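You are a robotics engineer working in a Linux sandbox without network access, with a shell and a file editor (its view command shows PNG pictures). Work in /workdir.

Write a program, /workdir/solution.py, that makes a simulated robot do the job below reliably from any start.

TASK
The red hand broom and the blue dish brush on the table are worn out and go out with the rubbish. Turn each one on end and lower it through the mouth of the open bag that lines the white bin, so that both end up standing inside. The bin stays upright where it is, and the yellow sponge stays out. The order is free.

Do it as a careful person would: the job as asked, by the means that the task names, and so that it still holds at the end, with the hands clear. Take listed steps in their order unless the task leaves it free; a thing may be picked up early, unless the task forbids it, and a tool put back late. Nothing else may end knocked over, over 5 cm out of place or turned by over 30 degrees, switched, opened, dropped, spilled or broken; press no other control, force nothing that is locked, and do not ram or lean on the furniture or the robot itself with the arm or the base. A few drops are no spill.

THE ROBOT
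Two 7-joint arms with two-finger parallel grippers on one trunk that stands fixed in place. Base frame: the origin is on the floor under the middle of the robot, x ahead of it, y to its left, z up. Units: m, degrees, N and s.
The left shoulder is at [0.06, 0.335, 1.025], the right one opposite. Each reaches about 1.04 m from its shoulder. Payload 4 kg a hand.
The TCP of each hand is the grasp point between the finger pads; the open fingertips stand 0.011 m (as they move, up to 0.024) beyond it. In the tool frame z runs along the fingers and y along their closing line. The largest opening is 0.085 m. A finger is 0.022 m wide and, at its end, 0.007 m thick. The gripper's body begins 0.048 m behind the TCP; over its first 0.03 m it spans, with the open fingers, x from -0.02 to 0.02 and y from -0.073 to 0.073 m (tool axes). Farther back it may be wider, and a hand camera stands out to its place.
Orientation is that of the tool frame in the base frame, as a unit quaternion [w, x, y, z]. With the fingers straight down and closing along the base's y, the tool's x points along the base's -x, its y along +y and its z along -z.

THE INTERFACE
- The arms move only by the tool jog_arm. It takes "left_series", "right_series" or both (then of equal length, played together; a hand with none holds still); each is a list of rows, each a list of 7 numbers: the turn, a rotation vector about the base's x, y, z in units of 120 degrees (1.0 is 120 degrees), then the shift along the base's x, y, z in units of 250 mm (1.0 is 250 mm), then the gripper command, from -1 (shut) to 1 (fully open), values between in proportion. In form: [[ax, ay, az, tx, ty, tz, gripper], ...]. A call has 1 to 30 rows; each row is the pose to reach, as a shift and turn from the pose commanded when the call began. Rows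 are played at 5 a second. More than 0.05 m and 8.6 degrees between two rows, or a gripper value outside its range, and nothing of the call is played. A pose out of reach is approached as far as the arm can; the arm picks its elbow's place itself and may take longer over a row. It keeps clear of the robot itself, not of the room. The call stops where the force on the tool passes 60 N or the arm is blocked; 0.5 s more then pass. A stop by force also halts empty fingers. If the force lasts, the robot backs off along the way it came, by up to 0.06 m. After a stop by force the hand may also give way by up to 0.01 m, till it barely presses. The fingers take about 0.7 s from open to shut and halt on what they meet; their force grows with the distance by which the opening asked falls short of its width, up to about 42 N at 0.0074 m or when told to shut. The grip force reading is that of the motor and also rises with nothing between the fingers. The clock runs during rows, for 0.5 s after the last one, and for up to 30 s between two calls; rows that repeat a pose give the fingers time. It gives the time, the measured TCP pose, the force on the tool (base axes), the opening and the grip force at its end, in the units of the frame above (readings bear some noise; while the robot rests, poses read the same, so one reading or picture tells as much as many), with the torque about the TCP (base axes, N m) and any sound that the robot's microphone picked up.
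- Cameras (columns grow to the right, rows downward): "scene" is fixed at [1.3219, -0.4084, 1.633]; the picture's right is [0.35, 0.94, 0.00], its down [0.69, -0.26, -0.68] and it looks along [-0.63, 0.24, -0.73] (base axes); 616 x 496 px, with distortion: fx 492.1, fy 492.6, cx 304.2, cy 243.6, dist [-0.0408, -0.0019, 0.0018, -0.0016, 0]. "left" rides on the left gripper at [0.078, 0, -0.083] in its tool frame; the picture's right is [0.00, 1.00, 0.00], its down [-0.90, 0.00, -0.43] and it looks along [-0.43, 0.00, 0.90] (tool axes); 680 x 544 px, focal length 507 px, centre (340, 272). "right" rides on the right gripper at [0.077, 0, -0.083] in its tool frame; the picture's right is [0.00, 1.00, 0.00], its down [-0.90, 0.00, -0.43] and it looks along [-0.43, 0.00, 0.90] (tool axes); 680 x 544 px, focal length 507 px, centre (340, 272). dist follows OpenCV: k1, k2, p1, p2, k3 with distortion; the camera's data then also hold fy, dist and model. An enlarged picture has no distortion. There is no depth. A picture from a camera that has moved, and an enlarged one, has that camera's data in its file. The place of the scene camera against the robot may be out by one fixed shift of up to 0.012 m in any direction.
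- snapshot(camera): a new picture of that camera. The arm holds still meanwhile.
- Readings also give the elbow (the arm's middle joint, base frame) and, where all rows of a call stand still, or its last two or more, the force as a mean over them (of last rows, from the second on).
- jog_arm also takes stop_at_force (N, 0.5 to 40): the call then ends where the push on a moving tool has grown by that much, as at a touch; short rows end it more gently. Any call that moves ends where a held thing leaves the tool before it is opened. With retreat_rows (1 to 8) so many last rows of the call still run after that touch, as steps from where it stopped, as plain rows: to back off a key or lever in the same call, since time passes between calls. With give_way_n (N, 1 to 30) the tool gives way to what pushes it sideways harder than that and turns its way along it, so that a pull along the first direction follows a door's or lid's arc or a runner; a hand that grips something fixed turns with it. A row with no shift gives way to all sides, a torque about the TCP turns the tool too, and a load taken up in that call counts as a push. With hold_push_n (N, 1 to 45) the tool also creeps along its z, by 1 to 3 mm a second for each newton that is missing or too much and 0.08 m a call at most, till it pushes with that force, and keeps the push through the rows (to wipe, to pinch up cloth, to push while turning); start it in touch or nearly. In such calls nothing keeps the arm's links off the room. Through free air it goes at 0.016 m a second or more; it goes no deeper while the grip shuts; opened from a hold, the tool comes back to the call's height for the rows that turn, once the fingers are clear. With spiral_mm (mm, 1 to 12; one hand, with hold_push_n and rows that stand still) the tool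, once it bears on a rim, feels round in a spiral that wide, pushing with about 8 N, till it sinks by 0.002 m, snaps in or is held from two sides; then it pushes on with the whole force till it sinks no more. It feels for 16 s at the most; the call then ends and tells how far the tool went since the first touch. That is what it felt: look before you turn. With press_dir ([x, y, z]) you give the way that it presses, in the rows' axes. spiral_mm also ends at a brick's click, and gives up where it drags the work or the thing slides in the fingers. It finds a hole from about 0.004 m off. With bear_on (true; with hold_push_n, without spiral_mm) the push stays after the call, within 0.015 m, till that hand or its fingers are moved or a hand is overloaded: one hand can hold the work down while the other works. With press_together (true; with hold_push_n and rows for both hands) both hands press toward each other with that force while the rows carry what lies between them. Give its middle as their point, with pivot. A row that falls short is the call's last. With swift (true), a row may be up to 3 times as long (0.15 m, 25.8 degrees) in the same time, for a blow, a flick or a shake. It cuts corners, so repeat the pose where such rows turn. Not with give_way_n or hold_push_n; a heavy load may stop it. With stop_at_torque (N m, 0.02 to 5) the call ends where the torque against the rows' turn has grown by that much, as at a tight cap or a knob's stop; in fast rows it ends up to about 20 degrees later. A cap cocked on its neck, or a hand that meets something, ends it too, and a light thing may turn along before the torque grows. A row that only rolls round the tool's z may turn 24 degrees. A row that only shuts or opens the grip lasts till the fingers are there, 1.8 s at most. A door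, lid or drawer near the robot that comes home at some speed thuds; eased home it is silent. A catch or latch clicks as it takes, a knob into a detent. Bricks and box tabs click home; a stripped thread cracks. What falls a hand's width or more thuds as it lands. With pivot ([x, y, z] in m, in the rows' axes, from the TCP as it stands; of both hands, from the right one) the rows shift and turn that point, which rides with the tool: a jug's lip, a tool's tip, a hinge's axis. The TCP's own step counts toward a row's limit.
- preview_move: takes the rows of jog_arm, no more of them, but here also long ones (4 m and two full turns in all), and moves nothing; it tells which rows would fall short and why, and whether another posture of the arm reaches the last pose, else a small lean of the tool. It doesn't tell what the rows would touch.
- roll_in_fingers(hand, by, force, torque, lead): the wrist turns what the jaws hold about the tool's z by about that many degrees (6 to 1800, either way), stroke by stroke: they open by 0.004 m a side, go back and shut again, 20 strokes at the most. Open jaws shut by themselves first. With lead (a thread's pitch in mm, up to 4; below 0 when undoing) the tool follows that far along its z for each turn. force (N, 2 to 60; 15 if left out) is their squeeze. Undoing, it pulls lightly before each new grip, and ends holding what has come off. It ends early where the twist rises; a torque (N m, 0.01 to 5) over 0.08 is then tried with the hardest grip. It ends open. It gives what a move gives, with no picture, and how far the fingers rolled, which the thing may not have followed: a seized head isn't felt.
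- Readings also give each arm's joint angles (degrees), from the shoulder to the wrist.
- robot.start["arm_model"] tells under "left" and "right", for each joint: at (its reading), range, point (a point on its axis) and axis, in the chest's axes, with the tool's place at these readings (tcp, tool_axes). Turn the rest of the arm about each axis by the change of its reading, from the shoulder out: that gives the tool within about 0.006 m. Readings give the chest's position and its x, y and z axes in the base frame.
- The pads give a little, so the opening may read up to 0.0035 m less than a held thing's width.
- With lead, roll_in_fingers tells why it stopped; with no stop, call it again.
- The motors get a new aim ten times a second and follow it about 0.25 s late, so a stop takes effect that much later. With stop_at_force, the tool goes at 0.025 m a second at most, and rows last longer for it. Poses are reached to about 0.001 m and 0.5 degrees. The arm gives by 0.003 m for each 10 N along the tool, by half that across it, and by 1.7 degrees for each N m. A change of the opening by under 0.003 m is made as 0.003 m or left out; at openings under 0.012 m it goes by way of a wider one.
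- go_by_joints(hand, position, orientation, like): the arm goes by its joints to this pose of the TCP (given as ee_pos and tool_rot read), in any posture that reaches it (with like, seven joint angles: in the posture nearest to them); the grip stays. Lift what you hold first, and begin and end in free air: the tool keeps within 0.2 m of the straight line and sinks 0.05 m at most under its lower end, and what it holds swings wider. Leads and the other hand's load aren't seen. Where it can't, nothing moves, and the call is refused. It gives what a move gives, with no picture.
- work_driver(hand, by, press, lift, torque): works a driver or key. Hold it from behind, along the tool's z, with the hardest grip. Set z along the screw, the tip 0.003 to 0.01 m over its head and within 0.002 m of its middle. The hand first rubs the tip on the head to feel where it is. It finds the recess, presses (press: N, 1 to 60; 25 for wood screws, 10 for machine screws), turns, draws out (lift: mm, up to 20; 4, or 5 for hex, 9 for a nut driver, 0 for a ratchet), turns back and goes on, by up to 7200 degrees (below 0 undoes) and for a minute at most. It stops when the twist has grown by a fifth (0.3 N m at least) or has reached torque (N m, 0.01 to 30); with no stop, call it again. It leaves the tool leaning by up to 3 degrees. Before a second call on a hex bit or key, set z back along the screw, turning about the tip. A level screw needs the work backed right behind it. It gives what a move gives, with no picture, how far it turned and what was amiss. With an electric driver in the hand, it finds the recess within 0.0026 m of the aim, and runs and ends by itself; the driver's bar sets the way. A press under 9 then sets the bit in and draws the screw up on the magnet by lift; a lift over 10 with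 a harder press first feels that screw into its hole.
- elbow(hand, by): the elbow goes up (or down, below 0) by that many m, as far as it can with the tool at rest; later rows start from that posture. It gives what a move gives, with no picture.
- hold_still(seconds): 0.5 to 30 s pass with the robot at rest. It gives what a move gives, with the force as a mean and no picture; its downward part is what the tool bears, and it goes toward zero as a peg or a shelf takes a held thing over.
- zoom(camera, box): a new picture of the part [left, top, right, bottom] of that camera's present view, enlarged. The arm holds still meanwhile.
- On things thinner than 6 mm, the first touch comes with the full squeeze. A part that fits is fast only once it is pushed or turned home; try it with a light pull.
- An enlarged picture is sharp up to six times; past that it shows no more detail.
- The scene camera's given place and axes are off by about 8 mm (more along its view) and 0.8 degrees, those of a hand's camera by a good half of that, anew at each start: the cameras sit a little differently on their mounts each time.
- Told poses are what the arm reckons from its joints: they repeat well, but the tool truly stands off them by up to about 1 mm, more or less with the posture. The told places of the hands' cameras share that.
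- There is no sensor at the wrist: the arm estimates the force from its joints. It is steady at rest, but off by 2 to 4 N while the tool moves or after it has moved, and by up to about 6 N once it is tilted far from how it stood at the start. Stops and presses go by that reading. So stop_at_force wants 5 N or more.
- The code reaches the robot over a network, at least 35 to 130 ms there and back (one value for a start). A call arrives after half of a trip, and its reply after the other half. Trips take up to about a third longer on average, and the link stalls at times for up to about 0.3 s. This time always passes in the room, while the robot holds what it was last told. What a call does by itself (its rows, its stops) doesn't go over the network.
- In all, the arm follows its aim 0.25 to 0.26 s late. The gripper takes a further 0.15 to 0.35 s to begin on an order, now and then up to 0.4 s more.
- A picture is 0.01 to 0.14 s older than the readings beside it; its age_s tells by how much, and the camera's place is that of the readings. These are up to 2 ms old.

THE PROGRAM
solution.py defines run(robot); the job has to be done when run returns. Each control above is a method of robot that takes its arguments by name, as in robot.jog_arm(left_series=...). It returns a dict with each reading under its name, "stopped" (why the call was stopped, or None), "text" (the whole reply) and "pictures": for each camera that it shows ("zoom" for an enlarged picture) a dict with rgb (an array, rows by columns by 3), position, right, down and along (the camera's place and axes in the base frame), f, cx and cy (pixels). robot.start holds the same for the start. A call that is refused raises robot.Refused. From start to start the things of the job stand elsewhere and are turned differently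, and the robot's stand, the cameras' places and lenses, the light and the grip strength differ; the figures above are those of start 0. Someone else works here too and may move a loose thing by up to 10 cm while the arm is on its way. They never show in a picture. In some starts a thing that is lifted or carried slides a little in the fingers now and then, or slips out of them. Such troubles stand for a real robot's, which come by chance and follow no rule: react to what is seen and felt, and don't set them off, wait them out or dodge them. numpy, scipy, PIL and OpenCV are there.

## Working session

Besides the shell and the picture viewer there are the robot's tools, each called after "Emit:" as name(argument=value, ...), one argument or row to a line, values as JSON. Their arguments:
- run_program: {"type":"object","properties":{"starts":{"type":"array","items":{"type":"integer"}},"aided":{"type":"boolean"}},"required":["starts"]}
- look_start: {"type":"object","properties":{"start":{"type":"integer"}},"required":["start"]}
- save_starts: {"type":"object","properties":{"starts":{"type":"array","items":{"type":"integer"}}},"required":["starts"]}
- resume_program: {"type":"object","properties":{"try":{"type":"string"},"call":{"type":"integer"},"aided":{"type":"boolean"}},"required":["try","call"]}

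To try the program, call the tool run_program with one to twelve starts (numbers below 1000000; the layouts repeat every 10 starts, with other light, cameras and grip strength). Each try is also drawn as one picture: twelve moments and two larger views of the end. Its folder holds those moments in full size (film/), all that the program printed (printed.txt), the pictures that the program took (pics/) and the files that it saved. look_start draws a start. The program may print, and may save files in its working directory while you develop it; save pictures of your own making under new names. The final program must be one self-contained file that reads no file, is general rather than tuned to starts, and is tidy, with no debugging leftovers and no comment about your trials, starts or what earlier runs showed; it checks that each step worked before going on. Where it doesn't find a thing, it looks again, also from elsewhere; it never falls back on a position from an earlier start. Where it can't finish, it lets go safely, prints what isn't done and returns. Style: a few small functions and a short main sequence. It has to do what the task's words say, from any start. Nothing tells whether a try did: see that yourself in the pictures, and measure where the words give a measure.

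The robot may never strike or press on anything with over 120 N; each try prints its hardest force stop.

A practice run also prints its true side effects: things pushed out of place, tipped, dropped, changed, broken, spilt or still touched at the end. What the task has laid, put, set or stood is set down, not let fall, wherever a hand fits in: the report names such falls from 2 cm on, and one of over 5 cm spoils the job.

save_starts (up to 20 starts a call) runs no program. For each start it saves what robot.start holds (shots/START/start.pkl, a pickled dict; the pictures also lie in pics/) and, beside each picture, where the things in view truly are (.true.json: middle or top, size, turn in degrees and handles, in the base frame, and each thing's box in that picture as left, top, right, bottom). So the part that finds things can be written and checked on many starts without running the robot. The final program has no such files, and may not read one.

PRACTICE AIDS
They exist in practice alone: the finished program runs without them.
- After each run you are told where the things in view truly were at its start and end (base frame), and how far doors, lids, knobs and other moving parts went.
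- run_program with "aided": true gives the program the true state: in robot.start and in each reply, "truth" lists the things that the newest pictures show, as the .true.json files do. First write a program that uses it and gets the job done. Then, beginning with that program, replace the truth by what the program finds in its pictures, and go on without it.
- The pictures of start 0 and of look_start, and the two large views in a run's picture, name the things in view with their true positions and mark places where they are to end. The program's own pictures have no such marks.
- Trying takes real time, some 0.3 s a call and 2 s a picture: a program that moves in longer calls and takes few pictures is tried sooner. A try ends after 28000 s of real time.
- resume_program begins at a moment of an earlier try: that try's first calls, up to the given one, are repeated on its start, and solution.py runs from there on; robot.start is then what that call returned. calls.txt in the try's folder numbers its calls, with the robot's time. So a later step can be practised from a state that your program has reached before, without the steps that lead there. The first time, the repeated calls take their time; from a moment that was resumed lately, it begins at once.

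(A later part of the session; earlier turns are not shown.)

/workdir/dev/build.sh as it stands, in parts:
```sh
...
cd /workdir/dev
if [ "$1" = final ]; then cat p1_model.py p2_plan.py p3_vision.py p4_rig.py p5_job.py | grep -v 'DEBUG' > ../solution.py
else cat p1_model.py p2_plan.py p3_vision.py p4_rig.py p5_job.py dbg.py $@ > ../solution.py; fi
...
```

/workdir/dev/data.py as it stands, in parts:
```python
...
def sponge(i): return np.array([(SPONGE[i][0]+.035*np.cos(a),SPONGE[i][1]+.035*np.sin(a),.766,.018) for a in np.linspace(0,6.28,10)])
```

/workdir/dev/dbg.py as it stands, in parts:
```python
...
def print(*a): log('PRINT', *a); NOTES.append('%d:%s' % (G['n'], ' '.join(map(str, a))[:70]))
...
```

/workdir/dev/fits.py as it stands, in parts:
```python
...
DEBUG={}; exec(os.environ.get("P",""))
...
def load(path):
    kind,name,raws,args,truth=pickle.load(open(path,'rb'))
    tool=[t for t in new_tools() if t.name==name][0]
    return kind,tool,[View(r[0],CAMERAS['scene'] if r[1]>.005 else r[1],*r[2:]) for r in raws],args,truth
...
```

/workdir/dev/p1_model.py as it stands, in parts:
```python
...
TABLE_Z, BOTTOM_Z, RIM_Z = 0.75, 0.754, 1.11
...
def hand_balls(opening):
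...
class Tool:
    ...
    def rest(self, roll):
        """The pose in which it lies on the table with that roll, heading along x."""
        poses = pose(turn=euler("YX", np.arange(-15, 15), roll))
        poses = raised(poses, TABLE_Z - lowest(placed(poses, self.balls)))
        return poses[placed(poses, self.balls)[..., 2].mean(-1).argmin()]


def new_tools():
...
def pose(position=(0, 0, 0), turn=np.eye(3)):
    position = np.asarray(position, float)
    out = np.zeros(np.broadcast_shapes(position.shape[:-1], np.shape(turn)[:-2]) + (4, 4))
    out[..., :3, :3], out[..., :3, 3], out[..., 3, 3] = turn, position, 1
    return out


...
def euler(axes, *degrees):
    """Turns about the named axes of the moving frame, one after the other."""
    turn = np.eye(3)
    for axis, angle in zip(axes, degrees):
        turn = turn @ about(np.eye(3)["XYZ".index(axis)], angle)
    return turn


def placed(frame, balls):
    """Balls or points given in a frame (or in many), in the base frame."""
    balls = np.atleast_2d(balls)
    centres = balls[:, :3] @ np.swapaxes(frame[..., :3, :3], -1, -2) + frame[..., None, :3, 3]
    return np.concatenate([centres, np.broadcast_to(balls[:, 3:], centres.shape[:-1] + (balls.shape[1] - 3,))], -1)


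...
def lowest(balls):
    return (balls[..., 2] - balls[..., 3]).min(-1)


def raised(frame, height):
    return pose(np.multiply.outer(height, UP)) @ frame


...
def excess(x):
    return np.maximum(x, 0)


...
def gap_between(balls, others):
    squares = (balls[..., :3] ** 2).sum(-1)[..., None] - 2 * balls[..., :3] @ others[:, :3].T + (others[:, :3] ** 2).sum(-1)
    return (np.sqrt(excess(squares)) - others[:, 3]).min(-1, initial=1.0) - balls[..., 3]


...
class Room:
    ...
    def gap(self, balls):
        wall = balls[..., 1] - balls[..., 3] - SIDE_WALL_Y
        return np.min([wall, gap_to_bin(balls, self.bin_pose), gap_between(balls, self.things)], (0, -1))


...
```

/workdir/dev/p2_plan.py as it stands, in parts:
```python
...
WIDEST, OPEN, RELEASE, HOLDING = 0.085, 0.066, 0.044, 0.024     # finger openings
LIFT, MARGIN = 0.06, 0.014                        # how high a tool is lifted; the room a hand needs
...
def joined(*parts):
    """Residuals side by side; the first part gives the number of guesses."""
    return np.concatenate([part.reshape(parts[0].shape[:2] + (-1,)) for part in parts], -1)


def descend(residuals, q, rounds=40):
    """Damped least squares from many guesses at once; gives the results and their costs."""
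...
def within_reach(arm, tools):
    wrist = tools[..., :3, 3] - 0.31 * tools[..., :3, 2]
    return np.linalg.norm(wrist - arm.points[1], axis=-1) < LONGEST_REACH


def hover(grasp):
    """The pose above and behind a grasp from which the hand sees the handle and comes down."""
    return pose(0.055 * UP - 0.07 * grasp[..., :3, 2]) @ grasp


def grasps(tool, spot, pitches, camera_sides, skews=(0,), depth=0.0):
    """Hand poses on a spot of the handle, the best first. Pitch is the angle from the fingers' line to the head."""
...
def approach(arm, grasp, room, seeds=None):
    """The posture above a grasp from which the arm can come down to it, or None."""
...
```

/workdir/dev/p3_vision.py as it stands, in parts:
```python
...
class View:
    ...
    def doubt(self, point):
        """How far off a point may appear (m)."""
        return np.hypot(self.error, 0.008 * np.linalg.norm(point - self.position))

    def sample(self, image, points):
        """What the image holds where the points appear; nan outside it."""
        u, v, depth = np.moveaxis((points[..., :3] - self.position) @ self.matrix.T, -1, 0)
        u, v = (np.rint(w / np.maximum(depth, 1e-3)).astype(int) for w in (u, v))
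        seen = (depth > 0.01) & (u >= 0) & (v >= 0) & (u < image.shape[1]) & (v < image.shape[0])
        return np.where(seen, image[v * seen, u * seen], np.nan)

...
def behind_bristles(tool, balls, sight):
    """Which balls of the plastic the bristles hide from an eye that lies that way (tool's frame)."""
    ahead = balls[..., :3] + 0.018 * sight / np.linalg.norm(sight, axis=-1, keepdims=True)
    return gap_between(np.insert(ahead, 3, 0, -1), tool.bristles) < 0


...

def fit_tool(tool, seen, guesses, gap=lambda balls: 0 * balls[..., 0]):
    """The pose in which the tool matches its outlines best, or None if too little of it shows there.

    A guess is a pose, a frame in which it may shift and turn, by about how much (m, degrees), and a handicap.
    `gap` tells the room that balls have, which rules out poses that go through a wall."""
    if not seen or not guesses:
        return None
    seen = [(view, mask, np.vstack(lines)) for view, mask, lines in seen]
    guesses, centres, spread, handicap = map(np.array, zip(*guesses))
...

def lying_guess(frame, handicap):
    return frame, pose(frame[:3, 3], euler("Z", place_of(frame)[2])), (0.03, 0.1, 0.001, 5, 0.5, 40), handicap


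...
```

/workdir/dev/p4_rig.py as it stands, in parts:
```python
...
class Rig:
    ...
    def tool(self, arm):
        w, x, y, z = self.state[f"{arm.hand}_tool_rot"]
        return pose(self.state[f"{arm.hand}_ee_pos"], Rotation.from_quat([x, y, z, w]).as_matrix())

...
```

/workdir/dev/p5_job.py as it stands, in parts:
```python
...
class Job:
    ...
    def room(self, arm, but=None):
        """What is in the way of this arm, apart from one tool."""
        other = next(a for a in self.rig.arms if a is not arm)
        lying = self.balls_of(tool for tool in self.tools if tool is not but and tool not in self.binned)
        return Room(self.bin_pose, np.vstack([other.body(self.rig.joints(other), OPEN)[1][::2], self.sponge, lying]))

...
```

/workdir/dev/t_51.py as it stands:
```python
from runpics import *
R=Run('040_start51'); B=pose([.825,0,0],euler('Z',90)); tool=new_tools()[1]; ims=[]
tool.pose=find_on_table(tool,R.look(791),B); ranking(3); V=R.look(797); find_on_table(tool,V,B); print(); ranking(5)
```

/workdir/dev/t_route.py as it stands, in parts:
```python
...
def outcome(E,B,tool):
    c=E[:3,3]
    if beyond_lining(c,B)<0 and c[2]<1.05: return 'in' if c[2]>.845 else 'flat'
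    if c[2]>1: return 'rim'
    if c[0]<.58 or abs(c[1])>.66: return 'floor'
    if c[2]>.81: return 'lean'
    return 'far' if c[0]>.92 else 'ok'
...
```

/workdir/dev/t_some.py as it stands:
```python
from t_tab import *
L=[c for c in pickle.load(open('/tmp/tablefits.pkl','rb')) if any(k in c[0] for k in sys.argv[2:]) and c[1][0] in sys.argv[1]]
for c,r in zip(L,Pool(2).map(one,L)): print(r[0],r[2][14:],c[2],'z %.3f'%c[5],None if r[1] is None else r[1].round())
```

View /tmp/m.png

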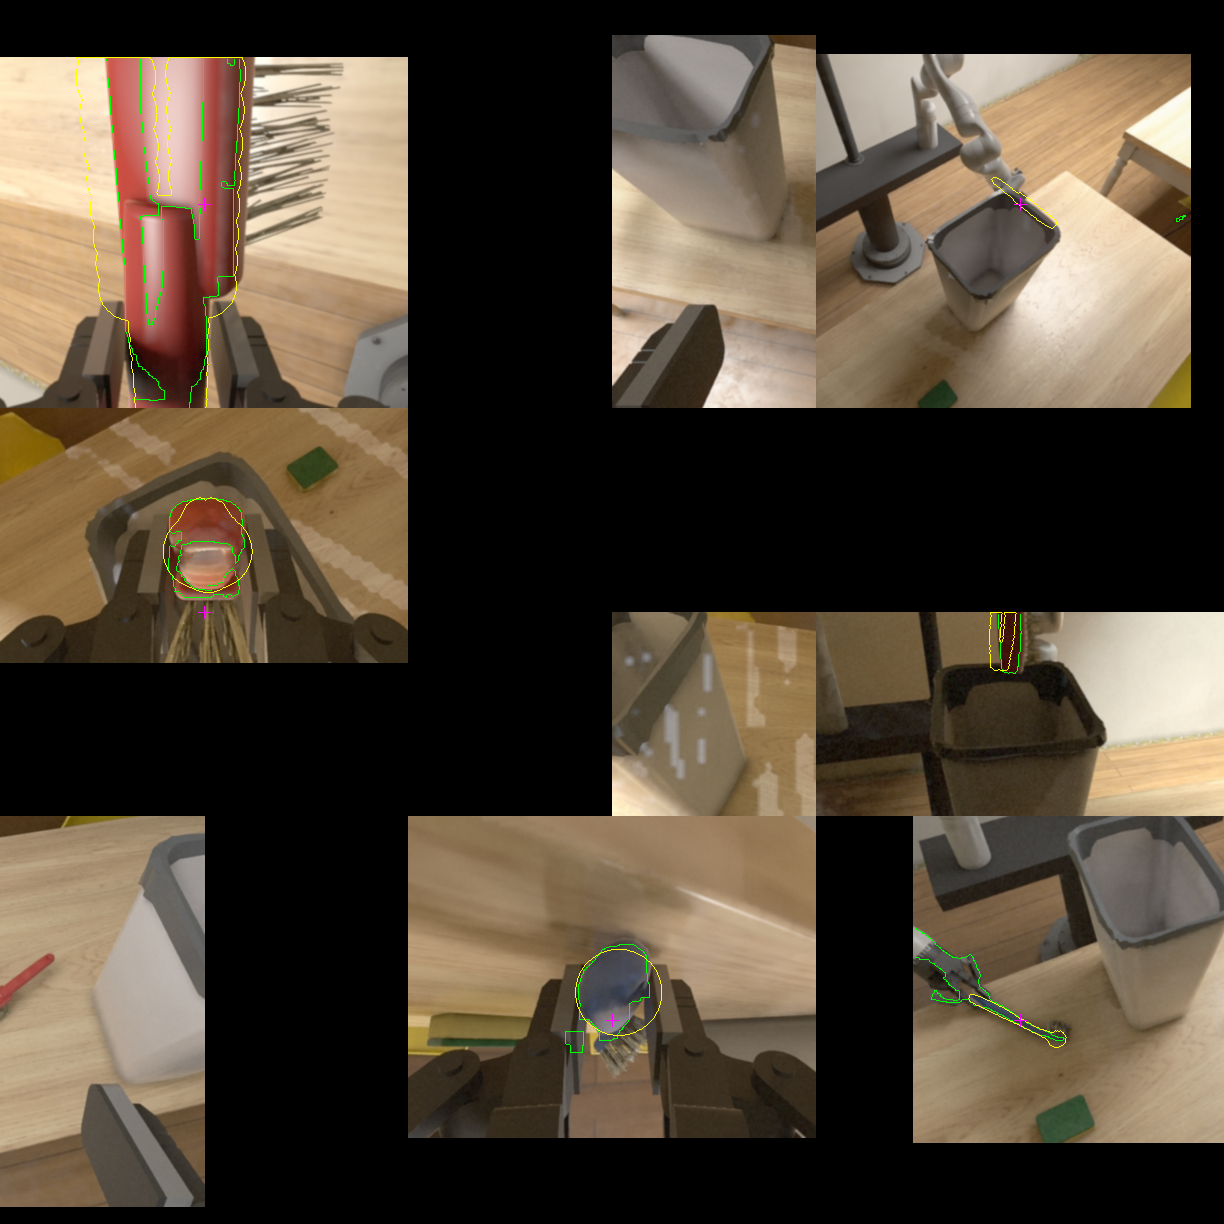

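```bash
cd /workdir/dev; export OMP_NUM_THREADS=1 OPENBLAS_NUM_THREADS=1
python3 - <<'E'
s=open('p3_vision.py').read()
a=s.index("def fit_tool"); b=s.index("def lying_guess(")
s=s[:a]+'''def fit_tool(tool, seen, guesses, gap=None):
    """The pose in which the tool matches its outlines best, or None if too little of it shows there.

    A guess is a pose, a frame in which it may shift and turn, by about how much (m, degrees), and a handicap.
    For a tool at rest, `gap` tells the room that balls have, which rules out poses that go through a wall.
    A tool in the hand is half hidden and glares, so there the close view counts for less."""
    if not seen or not guesses:
        return None
    seen = [(view, mask, np.vstack(lines)) for view, mask, lines in seen]
    guesses, centres, spread, handicap = map(np.array, zip(*guesses))
    rays = np.array([view.rays(line[np.linspace(0, len(line) - 1, 70).astype(int)]) for view, _, line in seen])
    eyes = np.array([view.position for view, _, _ in seen])
    play = np.array([[view.doubt(guesses[0, :3, 3])] for view, _, _ in seen])
    trust, ragged = (np.maximum(0.6, 0.0028 / play), 0.35) if gap else (0.6, 0.7)
    weights = np.minimum([[len(line) / 400] for _, _, line in seen], trust)
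    relative = np.linalg.inv(centres) @ guesses

    def unpack(p):
        step = p[..., :6] * spread
        frames = centres @ pose(step[..., :3], euler("ZYX", step[..., 5], step[..., 4], step[..., 3])) @ relative
        return frames, p[..., 6:].reshape(p.shape[:-1] + (-1, 3)) * play

    def misfit(p, scale):
        frames, shifts = unpack(p)
        turn, balls = frames[..., :3, :3], tool.plastic
        along = rays @ turn[..., None, :, :]
        feet = ((eyes + shifts - frames[..., None, :3, 3]) @ turn)[..., None, :]
        feet = feet - (feet * along).sum(-1, keepdims=True) * along
        squares = (balls[:, :3] ** 2).sum(-1) - 2 * feet[0] @ balls[:, :3].T - (along[0] @ balls[:, :3].T) ** 2
        nearest = balls[(np.sqrt(excess(squares + (feet[0] ** 2).sum(-1, keepdims=True))) - balls[:, 3]).argmin(-1)]
        gaps = np.linalg.norm(np.cross(nearest[..., :3] - feet, along), axis=-1) - nearest[..., 3]
        inside = np.where(behind_bristles(tool, nearest, -along[0]), ragged, 0.7)
        return joined(weights * gaps / np.hypot(gaps, scale) * np.where(gaps < 0, inside, 1), p)

    p = np.zeros((len(guesses), 6 + 3 * len(seen)))
    for scale in (0.025, 0.008, 0.003):
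        p, cost = descend(lambda p: misfit(p, scale), p, rounds=9)
    frames, shifts = unpack(p)
    shown = np.array([view.sample(mask, placed(frames, tool.plastic)[..., :3] - shift[:, None])
                      for (view, mask, _), shift in zip(seen, np.moveaxis(shifts, 1, 0))])
    hidden = np.array([behind_bristles(tool, tool.plastic, placed(np.linalg.inv(frames), eye) - tool.plastic[:, :3]) for eye in eyes])
    agreed = np.where(hidden, 0.8 * (shown >= 0), shown > 0).max(0).mean(-1)
    missing = (weights ** 2 * ((shown == 0) & ~hidden).mean(-1)).sum(0)
    score = cost + handicap - 15 * agreed + 6 * missing
    if gap:
        balls = placed(frames, tool.balls)
        score += 200 * excess(-0.025 - np.minimum(gap(balls), gap_between(balls, np.insert(eyes, 3, 0.08, 1))).min(-1))
    best = score.argmin()
    cover = (shown[:, best] > 0).any(0).mean()
    DEBUG.update(cost=cost, score=score, cover=cover, best=best, frames=frames, p=p)
    return frames[best] if cover > 0.3 else None


'''+s[b:]
open('p3_vision.py','w').write(s)
E
python3 t_ax.py hand; python3 t_some.py d 028_start5/fit_21; python3 t_51.py; python3 t_all.py '03[79]*' bin | tail -8
```

```text
handd* 138 bad 3 roll>30 13 mean [-6.1 -0.3  1.7  4.6] sd [ 4.9  2.2  3.4 16.9] p95 [14.1  4.4  7.1 41.2] max [31. 15. 20. 76.]
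handh* 137 bad 4 roll>30 12 mean [-3.5  0.1 -0.3 -3.3] sd [ 5.4  2.5  3.  22.8] p95 [14.5  3.3  4.1 80.4] max [27. 17. 21. 90.]
d*  90 028_start5/fit_21_table.pkl 3 z 0.783 [ 2. -1. -7.  1. -1.]
    8 [0.813 0.428 0.768] yaw 100 [ 0. -1. -0.] score -8.3 cost 5.7 [ 0.1 -0.1  0.1 -0.  -0.1  0.1]
    9 [0.813 0.428 0.768] yaw 100 [ 0. -1. -0.] score -8.3 cost 5.7 [ 0.1 -0.1  0.1 -0.  -0.1  0.1]
    29 [0.811 0.433 0.768] yaw 101 [ 0.   -1.   -0.01] score -7.3 cost 6.7 [-0.5 -0.6  0.1 -0.1 -0.1  0. ]

    0 [0.814 0.428 0.768] yaw 100 [ 0.   -1.   -0.03] score -9.2 cost 7.2 [-0.  -0.   0.1 -0.3 -0.1 -0. ]
    9 [0.814 0.428 0.768] yaw 100 [ 0.   -1.   -0.02] score -5.0 cost 7.3 [ 0.  -0.2  0.1 -0.3 -0.1  0.1]
    10 [0.814 0.429 0.768] yaw 100 [ 0.   -1.   -0.03] score -4.9 cost 7.4 [-0.3 -0.2  0.1 -0.3 -0.1  0.1]
    30 [0.814 0.429 0.768] yaw 100 [ 0.   -1.   -0.02] score -4.3 cost 8.1 [-0.6 -0.6  0.1 -0.3 -0.1  0. ]
    31 [0.814 0.429 0.768] yaw 100 [ 0.   -1.   -0.03] score -3.8 cost 8.5 [-0.9 -0.6  0.1 -0.3 -0.1  0. ]
037_s17/26 dish  h [-10 -13  28] tilt 157/ 16 at [0.83 0.   0.8 ] cost 12 cov 1.00 marg  4.7
037_s2/24 hand  h [ -33   29 -171] tilt 103/ 82 at [0.87 0.05 0.89] cost  4 cov 1.00 marg  0.2
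039_s12/23 dish  NONE cov 0.00 [0.266, -0.03, 0.02] 0
039_s12/79 hand  h [ 36 -18  -3] tilt 100/100 at [0.89 0.09 0.9 ] cost 10 cov 0.45 marg  3.4
039_s12/86 dish  NONE cov 0.49 [0.266, -0.03, 0.02] 0
039_s2/26 dish  h [  73   40 -112] tilt 119/107 at [0.74 0.05 0.86] cost 22 cov 0.81 marg  0.7
039_s27/30 hand  h [ 10 -12 -22] tilt 140/133 at [ 0.84 -0.    0.87] cost  3 cov 0.62 marg  1.9
10 of 45 rms [14.254  9.385 32.752] median 6.5 cover pct [0.432 0.468 0.618] t 0.4
```

```bash
cd /workdir/dev; export OMP_NUM_THREADS=1 OPENBLAS_NUM_THREADS=1
cp p3_vision.py /tmp/p3_new.py; cp /tmp/p3_040.py p3_vision.py; python3 t_all.py '03[79]*' bin | tail -12; cp /tmp/p3_new.py p3_vision.py; echo; python3 t_all.py '03[79]*' bin | tail -12
```

```text
037_s17/15 dish  h [-16 -14  39] tilt 153/ 16 at [0.83 0.   0.8 ] cost  3 cov 1.00 marg  7.1
037_s17/26 dish  h [-11 -14  30] tilt 156/ 16 at [0.83 0.   0.8 ] cost 11 cov 1.00 marg  4.3
037_s2/24 hand  h [  10   -8 -171] tilt  93/ 82 at [0.87 0.05 0.89] cost  6 cov 1.00 marg  0.2
039_s1/07 dish  h [-2  6 14] tilt  85/113 at [ 0.84 -0.07  0.85] cost  7 cov 1.00 marg  3.2
039_s12/23 dish  NONE cov 0.00 [0.266, -0.03, 0.02] 0
039_s12/86 dish  NONE cov 0.50 [0.266, -0.03, 0.02] 0
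039_s2/26 dish  h [  74   40 -112] tilt 121/107 at [0.74 0.05 0.86] cost 21 cov 0.81 marg  0.4
039_s27/30 hand  h [-10   6  44] tilt 112/133 at [ 0.84 -0.    0.87] cost  4 cov 0.77 marg  4.0
8 of 45 rms [12.558  7.837 33.143] median 6.8 cover pct [0.42  0.49  0.607] t 0.4

037_s0/58 dish  h [  6   2 -17] tilt 124/ 66 at [ 0.79 -0.2   0.87] cost  3 cov 0.92 marg  7.0
037_s13/42 dish  h [  7  -3 -17] tilt 128/ 68 at [0.78 0.17 0.87] cost  4 cov 0.95 marg  5.7
037_s17/15 dish  h [-16 -14  39] tilt 153/ 16 at [0.83 0.   0.8 ] cost  4 cov 1.00 marg  8.3
037_s17/26 dish  h [-10 -13  28] tilt 157/ 16 at [0.83 0.   0.8 ] cost 12 cov 1.00 marg  4.7
037_s2/24 hand  h [ -33   29 -171] tilt 103/ 82 at [0.87 0.05 0.89] cost  4 cov 1.00 marg  0.2
039_s12/23 dish  NONE cov 0.00 [0.266, -0.03, 0.02] 0
039_s12/79 hand  h [ 36 -18  -3] tilt 100/100 at [0.89 0.09 0.9 ] cost 10 cov 0.45 marg  3.4
039_s12/86 dish  NONE cov 0.49 [0.266, -0.03, 0.02] 0
039_s2/26 dish  h [  73   40 -112] tilt 119/107 at [0.74 0.05 0.86] cost 22 cov 0.81 marg  0.7
039_s27/30 hand  h [ 10 -12 -22] tilt 140/133 at [ 0.84 -0.    0.87] cost  3 cov 0.62 marg  1.9
10 of 45 rms [14.254  9.385 32.752] median 6.5 cover pct [0.432 0.468 0.618] t 0.4
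```

```bash
cd /workdir/dev; export OMP_NUM_THREADS=1 OPENBLAS_NUM_THREADS=1
cat t_route.py t_dead.py; sed -n 1,12p t_plan.py; python3 -c "
import pickle; L=pickle.load(open('/tmp/landings.pkl','rb')); print(len(L))"; grep -n "landings" *.py | head
```

```text
from sim2 import *
from multiprocessing import Pool
def draw(img,arm,path,tool,held,B):
    F=arm.reach(path)[0]; S=330
    top=lambda p:(int(230-p[1]*S),int(290-(p[0]-.35)*S)); side=lambda p:(int(470+(p[0]-.45)*S),int(290-(p[2]-.7)*S))
    cv2.rectangle(img,top((.57,.65)),top((1.15,-.65)),(120,120,120)); cv2.line(img,side((.57,0,.75)),side((1.1,0,.75)),(120,120,120)); cv2.line(img,side((.57,0,1.11)),side((1.1,0,1.11)),(60,60,120))
    for p in placed(B,rim_line(0)): cv2.circle(img,top(p),1,(255,255,255))
    for i,f in enumerate(F[::2]):
        e=placed(f@held,[(-.13,0,0),(.13,0,0)]); c=(255,10*i,0)
        for pr in (top,side): cv2.line(img,pr(e[0]),pr(e[1]),c,1); cv2.circle(img,pr(e[1]),3,c,-1)
CASES=((0,0,1,None),(0,1,1,None),(1,0,1,None),(3,1,0,None),(8,0,1,(.69,-.29,63)),(9,0,1,None),(6,0,1,None),(4,1,0,(.66,.43,0)))
def setup(case):
    i,k,h,tp=case; st,v=look(i); arm=Arm(HANDS[h],st); x,y,yaw=LAY[i][0]; B=pose([x,y,0],euler('Z',yaw)); tool=new_tools()[k]; x,y,yaw=tp or LAY[i][2-k]
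    tool.pose=pose([x,y,(.77,.789)[k]],euler('Z',yaw)); room=Room(B,sponge(i)); g,q=plan_end_grasp(arm,tool,room); held=np.linalg.inv(g)@tool.pose
    q0=posture_for(arm,raised(g,LIFT),[q]); q1=plan_insertion(arm,tool,held,B,np.zeros((0,4)))[0][0]; return arm,tool,held,B,room,q0,q1
def outcome(E,B,tool):
    c=E[:3,3]
    if beyond_lining(c,B)<0 and c[2]<1.05: return 'in' if c[2]>.845 else 'flat'
    if c[2]>1: return 'rim'
    if c[0]<.58 or abs(c[1])>.66: return 'floor'
    if c[2]>.81: return 'lean'
    return 'far' if c[0]>.92 else 'ok'
def drops(arm,path,tool,held,B,n=250,seed=0):
    R=np.random.default_rng(seed); F=arm.reach(path)[0]; dt=np.array([max(d/.04,a/8)/5 for d,a in (apart(a,b) for a,b in zip(F,F[1:]))])+1e-6
    W=world2('dish' if tool.name[0]=='d' else 'broom',B); out=[]; S=LIFT+np.cumsum([apart(a,b)[0] for a,b in zip(F,F[1:])]); ss=[]
    for j in range(n):
        k=R.choice(len(dt),p=dt/dt.sum()); P=F[k]@held; v=(F[k+1]-F[k])[:3,3]/dt[k]
        out.append(slip(W,P,F[k],R,v)); ss.append(S[k])
    return out,dt.sum(),np.array(ss)
def one(case):
    arm,tool,held,B,room,q0,q1=setup(case); load=placed(held,tool.balls); t=time.time()
    qs=None
    path=plan_route(arm,q0,q1,room,load) if qs is None else np.vstack([plan_route(arm,q0,qs,room,load),plan_route(arm,qs,q1,room,load)[1:]]); t=time.time()-t
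    E,T,ss=drops(arm,path,tool,held,B); o=[outcome(e,B,tool) for e in E]
    img=np.zeros((300,690,3),np.uint8); draw(img,arm,path,tool,held,B)
    return img,(t,T,o,ss),[(case[0],case[1],e) for e in E]
if __name__=='__main__':
    R=Pool(2).map(one,CASES,1); O=sum([r[1][2] for r in R],[]); print('t %.1f dur %.1f'%tuple(np.mean([r[1][:2] for r in R],0)),{k:round(100*O.count(k)/len(O),1) for k in sorted(set(O))},[round(100*np.mean([x not in('ok','in') for x in r[1][2]])) for r in R]); print('bad seconds',np.round([r[1][1]*np.mean([x not in('ok','in') for x in r[1][2]]) for r in R],2),'sum %.2f'%sum(r[1][1]*np.mean([x not in('ok','in') for x in r[1][2]]) for r in R),'floor %.2f'%sum(r[1][1]*np.mean([x=='floor' for x in r[1][2]]) for r in R)); tile([r[0] for r in R],2); pickle.dump(sum([r[2] for r in R],[]),open('/tmp/landings.pkl','wb'))
from t_rec import *
for i,k,(x,y),yaw,roll in((3,1,(.873,.446),-104,90),(9,0,(.842,-.345),135,150),(9,0,(.854,-.29),113,150),(1,0,(.778,-.169),-36,150),(0,0,(.775,-.486),-46,150),(0,1,(.9,0),65,90),(3,1,(.797,.28),2,180)):
    bx,by,byaw=LAY[i][0]; job.i=i; job.bin_pose=pose([bx,by,0],euler('Z',byaw)); job.sponge=sponge(i); job.tools=new_tools(); tool=job.tools[k]; tool.pose=pose([x,y,0],euler('Z',yaw))@tool.rest(roll)
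    arm=job.rig.arms[int(y<0)]; room=job.room(arm,tool); print('L',i,tool.name,LAY[i][0],'sponge',job.sponge.mean(0)[:2],'shoulder',arm.points[1])
    for hold in tool.holds:
        G=grasps(tool,hold,(90,75,105,60,120,45,135,32,148),(0,180),(0,22,-22,42,-42)); way=np.stack([G,hover(G),raised(G,LIFT)]); b=placed(way,hand_balls(OPEN))
        r=within_reach(arm,way).all(0); g=(room.gap(b)>MARGIN).all(0); t=(lowest(b)>TABLE_Z-.002).all(0); ok=r&g&t
        print('  ',hold,len(G),'reach',r.sum(),'gap',g.sum(),'both',ok.sum(),'ik',sum(approach(arm,x,room) is not None for x in G[ok][:10]))
import pickle,json,time,sys
exec(open('p1_model.py').read()); exec(open('p2_plan.py').read())
np.set_printoptions(precision=3,suppress=True,linewidth=170)
def truth(i):
    T={}
    for j in (i%10,i%10+10):
        for c in ('scene','left','right'):
            for t in json.load(open(f'../shots/{j}/pics/000_{c}.true.json'))['things']: T[t['name']]=t
    return T
tp=lambda t: pose(t['centre'],euler('Z',t['yaw']))
if __name__=='__main__':
  for i in range(10):
2000
t_rec.py:18:    L=pickle.load(open('/tmp/landings.pkl','rb')); L=[c for j,c in enumerate(L) if j%int(sys.argv[1])==0]
t_route.py:38:    R=Pool(2).map(one,CASES,1); O=sum([r[1][2] for r in R],[]); print('t %.1f dur %.1f'%tuple(np.mean([r[1][:2] for r in R],0)),{k:round(100*O.count(k)/len(O),1) for k in sorted(set(O))},[round(100*np.mean([x not in('ok','in') for x in r[1][2]])) for r in R]); print('bad seconds',np.round([r[1][1]*np.mean([x not in('ok','in') for x in r[1][2]]) for r in R],2),'sum %.2f'%sum(r[1][1]*np.mean([x not in('ok','in') for x in r[1][2]]) for r in R),'floor %.2f'%sum(r[1][1]*np.mean([x=='floor' for x in r[1][2]]) for r in R)); tile([r[0] for r in R],2); pickle.dump(sum([r[2] for r in R],[]),open('/tmp/landings.pkl','wb'))
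```

View /workdir/runs/040_start55/film.png

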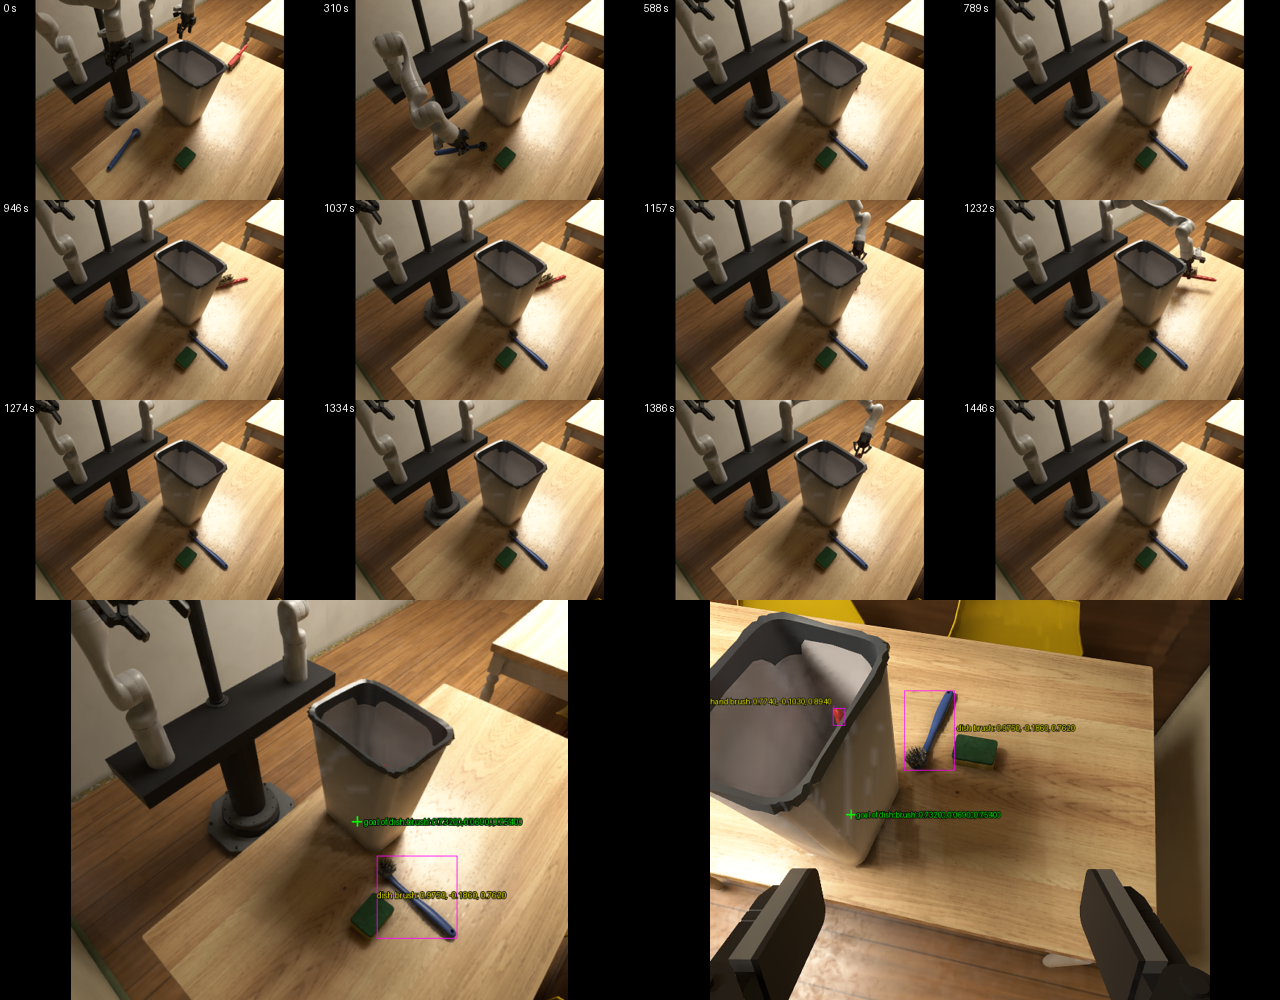

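```bash
cd /workdir/dev; export OMP_NUM_THREADS=1 OPENBLAS_NUM_THREADS=1
cat > t_dead.py <<'E'
from t_rec import *
for i,k,(x,y),yaw,roll in((5,0,(.975,-.186),173,150),(5,0,(.975,-.186),173,-150),):
    bx,by,byaw=LAY[i][0]; job.i=i; job.bin_pose=pose([bx,by,0],euler('Z',byaw)); job.sponge=sponge(i); job.tools=new_tools(); tool=job.tools[k]; tool.pose=pose([x,y,0],euler('Z',yaw))@tool.rest(roll)
    arm=job.rig.arms[int(y<0)]; room=job.room(arm,tool); print('L',i,tool.name,LAY[i][0],'sponge',job.sponge.mean(0)[:2],'shoulder',arm.points[1])
    for LONGEST_REACH in (.715,.73):
      for hold in tool.holds+[(.097,0,0.004)]:
        G=grasps(tool,hold,(90,75,105,60,120,45,135,32,148),(0,180),(0,22,-22,42,-42,60,-60)); way=np.stack([G,hover(G),raised(G,LIFT)]); b=placed(way,hand_balls(OPEN))
        r=within_reach(arm,way).all(0); g=(room.gap(b)>MARGIN).all(0); t=(lowest(b)>TABLE_Z-.002).all(0); ok=r&g&t
        print('  ',hold,len(G),'reach',r.sum(),'gap',g.sum(),'both',ok.sum(),'ik',sum(approach(arm,x,room) is not None for x in G[ok][:10]))
E
python3 t_dead.py; sed -n 1,200p sim2.py | head -60
```

```text
L 5 dish brush (0.732, -0.069, 173) sponge [ 0.917 -0.293] shoulder [ 0.06  -0.335  1.025]
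   (0.015, 0, 0.008) 66 reach 1 gap 40 both 0 ik 0
   (-0.04, 0, -0.003) 70 reach 0 gap 50 both 0 ik 0
   (0.06, 0, 0.013) 28 reach 4 gap 12 both 0 ik 0
   (-0.095, 0, -0.009) 83 reach 0 gap 69 both 0 ik 0
   (0.097, 0, 0.004) 2 reach 0 gap 0 both 0 ik 0
   (0.015, 0, 0.008) 66 reach 1 gap 40 both 0 ik 0
   (-0.04, 0, -0.003) 70 reach 0 gap 50 both 0 ik 0
   (0.06, 0, 0.013) 28 reach 4 gap 12 both 0 ik 0
   (-0.095, 0, -0.009) 83 reach 0 gap 69 both 0 ik 0
   (0.097, 0, 0.004) 2 reach 0 gap 0 both 0 ik 0
L 5 dish brush (0.732, -0.069, 173) sponge [ 0.917 -0.293] shoulder [ 0.06  -0.335  1.025]
   (0.015, 0, 0.008) 66 reach 1 gap 30 both 0 ik 0
   (-0.04, 0, -0.003) 70 reach 0 gap 53 both 0 ik 0
   (0.06, 0, 0.013) 28 reach 2 gap 0 both 0 ik 0
   (-0.095, 0, -0.009) 83 reach 0 gap 69 both 0 ik 0
   (0.097, 0, 0.004) 2 reach 0 gap 0 both 0 ik 0
   (0.015, 0, 0.008) 66 reach 1 gap 30 both 0 ik 0
   (-0.04, 0, -0.003) 70 reach 0 gap 53 both 0 ik 0
   (0.06, 0, 0.013) 28 reach 2 gap 0 both 0 ik 0
   (-0.095, 0, -0.009) 83 reach 0 gap 69 both 0 ik 0
   (0.097, 0, 0.004) 2 reach 0 gap 0 both 0 ik 0
from sim import *
def world2(name,B=None,extra='',mu=.6,solref='0.012 0.55'):
    m,d=world(name,B,mu=mu,solref=solref,extra=extra,binmu=.25); return m,d
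def slip(md,P,hand,R,v=np.zeros(3),T=2.):
    """P tool pose, hand pose. Either falls at once or swings about the closing line first."""
    m,d=md; mujoco.mj_resetData(m,d); b=m.nbody-1; mass=m.body_mass[b]
    d.qpos[:3]=P[:3,3]; d.qpos[3:]=np.roll(Rotation.from_matrix(P[:3,:3]).as_quat(),1); d.qvel[:3]=v
    tau=R.uniform(.05,.3) if R.random()<.35 else 0
    pts=[hand[:3,3]+s*.03*hand[:3,1] for s in(1,-1)]; loc=[P[:3,:3].T@(p-P[:3,3]) for p in pts]; prev=None
    for k in range(int(tau/.002)):
        mujoco.mj_forward(m,d); Rm=d.xmat[b].reshape(3,3); F=np.zeros(6); cur=[d.xpos[b]+Rm@l for l in loc]
        for i,(p,c) in enumerate(zip(pts,cur)):
            vel=(c-prev[i])/.002 if prev else v; f=mass*(3000*(p+v*k*.002-c)-12*(vel-v)); F[:3]+=f; F[3:]+=np.cross(c-d.xipos[b],f)
        prev=cur; d.xfrc_applied[b]=F; mujoco.mj_step(m,d)
    d.xfrc_applied[:]=0; mujoco.mj_forward(m,d)
    g=-UP+hand[2,1]*hand[:3,1]; g/=np.linalg.norm(g); j=mass*(R.uniform(0,.25)*g+.04*R.standard_normal(3))/.002
    d.xfrc_applied[b]=np.r_[j,np.cross(hand[:3,3]-d.xipos[b],j)]; mujoco.mj_step(m,d); d.xfrc_applied[:]=0
    mujoco.mj_step(m,d,int(T/.002)); return pose(d.qpos[:3].copy(),Rotation.from_quat(np.roll(d.qpos[3:],-1)).as_matrix())
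def held_of(tool):
    tool.pose=tool.rest(0); return np.linalg.inv(end_grasps(tool)[0])@tool.pose
if __name__=='__main__':
  R=np.random.default_rng(0)
  for tool,name in zip(new_tools(),('dish','broom')):
    md=world2(name); H=held_of(tool)
    for down in (0,25,45,65,80,90):
      s=''
      for h in (.03,.1,.2,.36):
        D=[]
        for _ in range(70):
            P=pose(turn=euler('YX',down,R.uniform(-25,25))); P=raised(P,TABLE_Z+h-lowest(placed(P,tool.balls))); D.append(slip(md,P,P@np.linalg.inv(H),R)[:2,3]*100)
        D=np.array(D); s+=' | back %3.0f+-%2.0f (%2.0f) side %2.0f (%2.0f)'%(-D[:,0].mean(),D[:,0].std(),np.percentile(-D[:,0],95),D[:,1].std(),np.percentile(abs(D[:,1]),95))
      print(name[:4],'%2d'%down,s)
```

```bash
cd /workdir/dev; export OMP_NUM_THREADS=1 OPENBLAS_NUM_THREADS=1
for r in ../runs/03[4-9]_* ../runs/040_*; do n=$(grep -c "left the tool" $r/printed.txt 2>/dev/null); m=$(grep -c "left the tool" $r/log.txt 2>/dev/null); echo "$(basename $r) slips $n/$m $(grep -o 'Not done[^|]*' $r/printed.txt | head -2 | tr '\n' ' ') $(tail -1 $r/calls.txt | cut -c1-30)"; done; cat ../runs/040_start55/printed.txt | cut -c1-150 | head -30
```

```text
034_start0 slips 0/26  1067 1806.9 s snapshot
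034_start13 slips 0/14  674 1056.3 s snapshot
035_start0 slips 0/  104 150.9 s snapshot
036_start0 slips 0/8  305 457.0 s snapshot
036_start13 slips 0/10  1046 1453.6 s jog_arm
036_start8 slips 0/11  902 1539.8 s snapshot
037_start0 slips 0/9  390 729.9 s jog_arm
037_start1 slips 0/0 Not done: the dish brush lies in the bin and does not stand.  107 214.9 s jog_arm
037_start13 slips 0/6  292 553.6 s jog_arm
037_start17 slips 0/0 Not done: the dish brush lies in the bin and does not stand.  180 330.1 s jog_arm
037_start2 slips 0/0  161 280.1 s jog_arm
037_start7 slips 0/0 Not done: the dish brush lies in the bin and does not stand.  162 282.9 s jog_arm
037_start8 slips 0/7  322 604.2 s jog_arm
037_start9 slips 0/3  203 387.9 s jog_arm
038_start1 slips 0/0  16 28.0 s jog_arm
039_start1 slips 0/0  104 210.3 s go_by_joints
039_start12 slips 0/11 Not done: the dish brush is not in the bin.  439 841.1 s jog_arm
039_start17 slips 0/0  177 332.6 s go_by_joints
039_start2 slips 0/0  177 326.4 s jog_arm
039_start27 slips 0/0  193 366.5 s jog_arm
039_start7 slips 0/0  162 298.5 s go_by_joints
040_start50 slips 0/  91 192.1 s jog_arm
040_start51 slips 6/ Not done: the hand broom is not in the bin.  779 1406.8 s jog_arm
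040_start52 slips 0/  150 258.1 s go_by_joints
040_start53 slips 0/  98 186.4 s jog_arm
040_start54 slips 0/  120 216.2 s jog_arm
040_start55 slips 9/ Not done: the dish brush is not in the bin.  704 1446.4 s jog_arm
040_start56 slips 1/  236 414.4 s go_by_joints
040_start57 slips 7/  601 1064.9 s jog_arm
040_start58 slips 0/  128 232.8 s jog_arm
040_start59 slips 0/  135 250.6 s jog_arm
the right arm stopped: stopped in row 6 (right hand): the held thing left the tool; the commanded pose is now the measured one
the right arm stopped: stopped in row 20 (right hand): the held thing left the tool; the commanded pose is now the measured one
the dish brush is not in the hand
the dish brush is not in the hand
the right arm stopped: stopped in row 12 (right hand): the held thing left the tool; the commanded pose is now the measured one
no hand can take the dish brush where it lies
the left arm stopped: stopped in row 17 (left hand): the held thing left the tool; the commanded pose is now the measured one
the hand broom is not in the hand
the left arm stopped: stopped in row 9 (left hand): the held thing left the tool; the commanded pose is now the measured one
the hand broom is out of sight
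the left arm stopped: stopped in row 6 (left hand): the held thing left the tool; the commanded pose is now the measured one
the left arm stopped: stopped in row 4 (left hand): the held thing left the tool; the commanded pose is now the measured one
the left arm stopped: stopped in row 5 (left hand): the held thing left the tool; the commanded pose is now the measured one
the left arm stopped: stopped in row 19 (left hand): the held thing left the tool; the commanded pose is now the measured one
no hand can take the dish brush where it lies
Not done: the dish brush is not in the bin.
```

```bash
cd /workdir/dev; export OMP_NUM_THREADS=1 OPENBLAS_NUM_THREADS=1
timeout 560 python3 t_rec.py 8
```

```text
ok {np.int64(-1): np.int64(8), np.int64(0): np.int64(88), np.int64(1): np.int64(84), np.int64(2): np.int64(3)} t max 2
lean {np.int64(-1): np.int64(3), np.int64(1): np.int64(2)} t max 39
far {np.int64(-1): np.int64(11), np.int64(1): np.int64(2), np.int64(2): np.int64(3)} t max 2
L0 dish ok [ 0.91  -0.573  0.765] yaw 111 tilt 160 slope 6 near 0.127 -1 t1
L0 dish lean [ 0.711 -0.468  0.84 ] yaw -63 tilt 142 slope -38 near 0.023 -1 t18
L0 dish ok [ 0.8   -0.611  0.765] yaw 87 tilt 160 slope 6 near 0.134 -1 t1
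L0 dish far [ 1.3   -0.033  0.77 ] yaw -41 tilt 0 slope -0 near 0.451 -1 t1
L0 dish far [ 1.101 -0.406  0.765] yaw 83 tilt 160 slope 6 near 0.280 -1 t1
L0 dish far [ 0.986 -0.612  0.765] yaw 134 tilt 160 slope 6 near 0.201 -1 t1
L0 dish far [ 1.041 -0.314  0.765] yaw -96 tilt 160 slope 6 near 0.212 -1 t1
L0 hand lean [ 0.733 -0.101  0.891] yaw -72 tilt 89 slope -89 near 0.018 -1 t8
L0 hand far [1.016 0.156 0.768] yaw -154 tilt 90 slope 0 near 0.268 -1 t1
L0 hand ok [ 0.838 -0.001  0.768] yaw 84 tilt 93 slope 0 near 0.026 -1 t1
L3 hand far [0.922 0.276 0.781] yaw -171 tilt 177 slope -3 near 0.041 -1 t1
L3 hand far [0.963 0.209 0.789] yaw 150 tilt 0 slope 0 near 0.073 -1 t2
L3 hand ok [0.873 0.446 0.768] yaw -104 tilt 90 slope 0 near 0.114 -1 t1
L8 dish lean [ 0.731 -0.147  0.838] yaw -63 tilt 144 slope -36 near 0.022 -1 t39
L9 dish ok [ 0.839 -0.324  0.765] yaw 128 tilt 160 slope 6 near 0.090 -1 t1
L9 dish far [ 0.923 -0.035  0.765] yaw -120 tilt 160 slope 6 near 0.097 -1 t1
L9 dish ok [ 0.848 -0.288  0.765] yaw 97 tilt 160 slope 6 near 0.081 -1 t1
L9 dish far [ 1.036 -0.102  0.765] yaw -179 tilt 160 slope 6 near 0.158 -1 t1
L6 dish ok [ 0.849 -0.309  0.765] yaw -106 tilt 160 slope 6 near 0.114 -1 t1
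L4 hand ok [0.808 0.102 0.781] yaw -30 tilt 177 slope -3 near 0.062 -1 t1
L4 hand far [ 0.948 -0.09   0.768] yaw 171 tilt 90 slope 0 near 0.068 -1 t1
L4 hand far [1.138 0.075 0.768] yaw 175 tilt 90 slope 0 near 0.283 -1 t1
```

```bash
cd /workdir/dev; export OMP_NUM_THREADS=1 OPENBLAS_NUM_THREADS=1
cat > t_de.py <<'E'
from t_rec import *
import os
exec(os.environ.get('X',''))
def oc(c):
    i,k,P=c; x,y,yaw=LAY[i][0]; return outcome(P,pose([x,y,0],euler('Z',yaw)),None)
if __name__=='__main__':
    if sys.argv[1]=='make':
        L=pickle.load(open('/tmp/landings.pkl','rb')); O=[oc(c) for c in L]; print({o:O.count(o) for o in set(O)})
        L=[c for c,o in zip(L,O) if o=='far' or o=='ok' and (c[2][0,3]>.78 or abs(c[2][1,3])>.5 or abs(c[2][1,3])<.15)][::2]; print(len(L))
        R=Pool(2).map(solve,L,4); D=[c for c,r in zip(L,R) if r[1]<0]; pickle.dump(D,open('/tmp/dead.pkl','wb')); print(len(D))
    else:
        D=pickle.load(open('/tmp/dead.pkl','rb'))+[(5,0,pose([.975,-.186,0],euler('Z',173))@new_tools()[0].rest(150))]; R=Pool(2).map(solve,D,2)
        print('solved',sum(0<=r[1]<3 for r in R),'loop',sum(r[1]==3 for r in R),'of',len(R),'last',R[-1][1],'tmax %.0f'%max(r[2] for r in R))
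        if len(sys.argv)>2: print('\n'.join(sorted(r[3] for r in R if r[1]<0)))
E
timeout 570 python3 t_de.py make
```

```text
{'floor': 33, 'in': 183, 'flat': 59, 'ok': 1591, 'far': 107, 'lean': 27}
469
73
```

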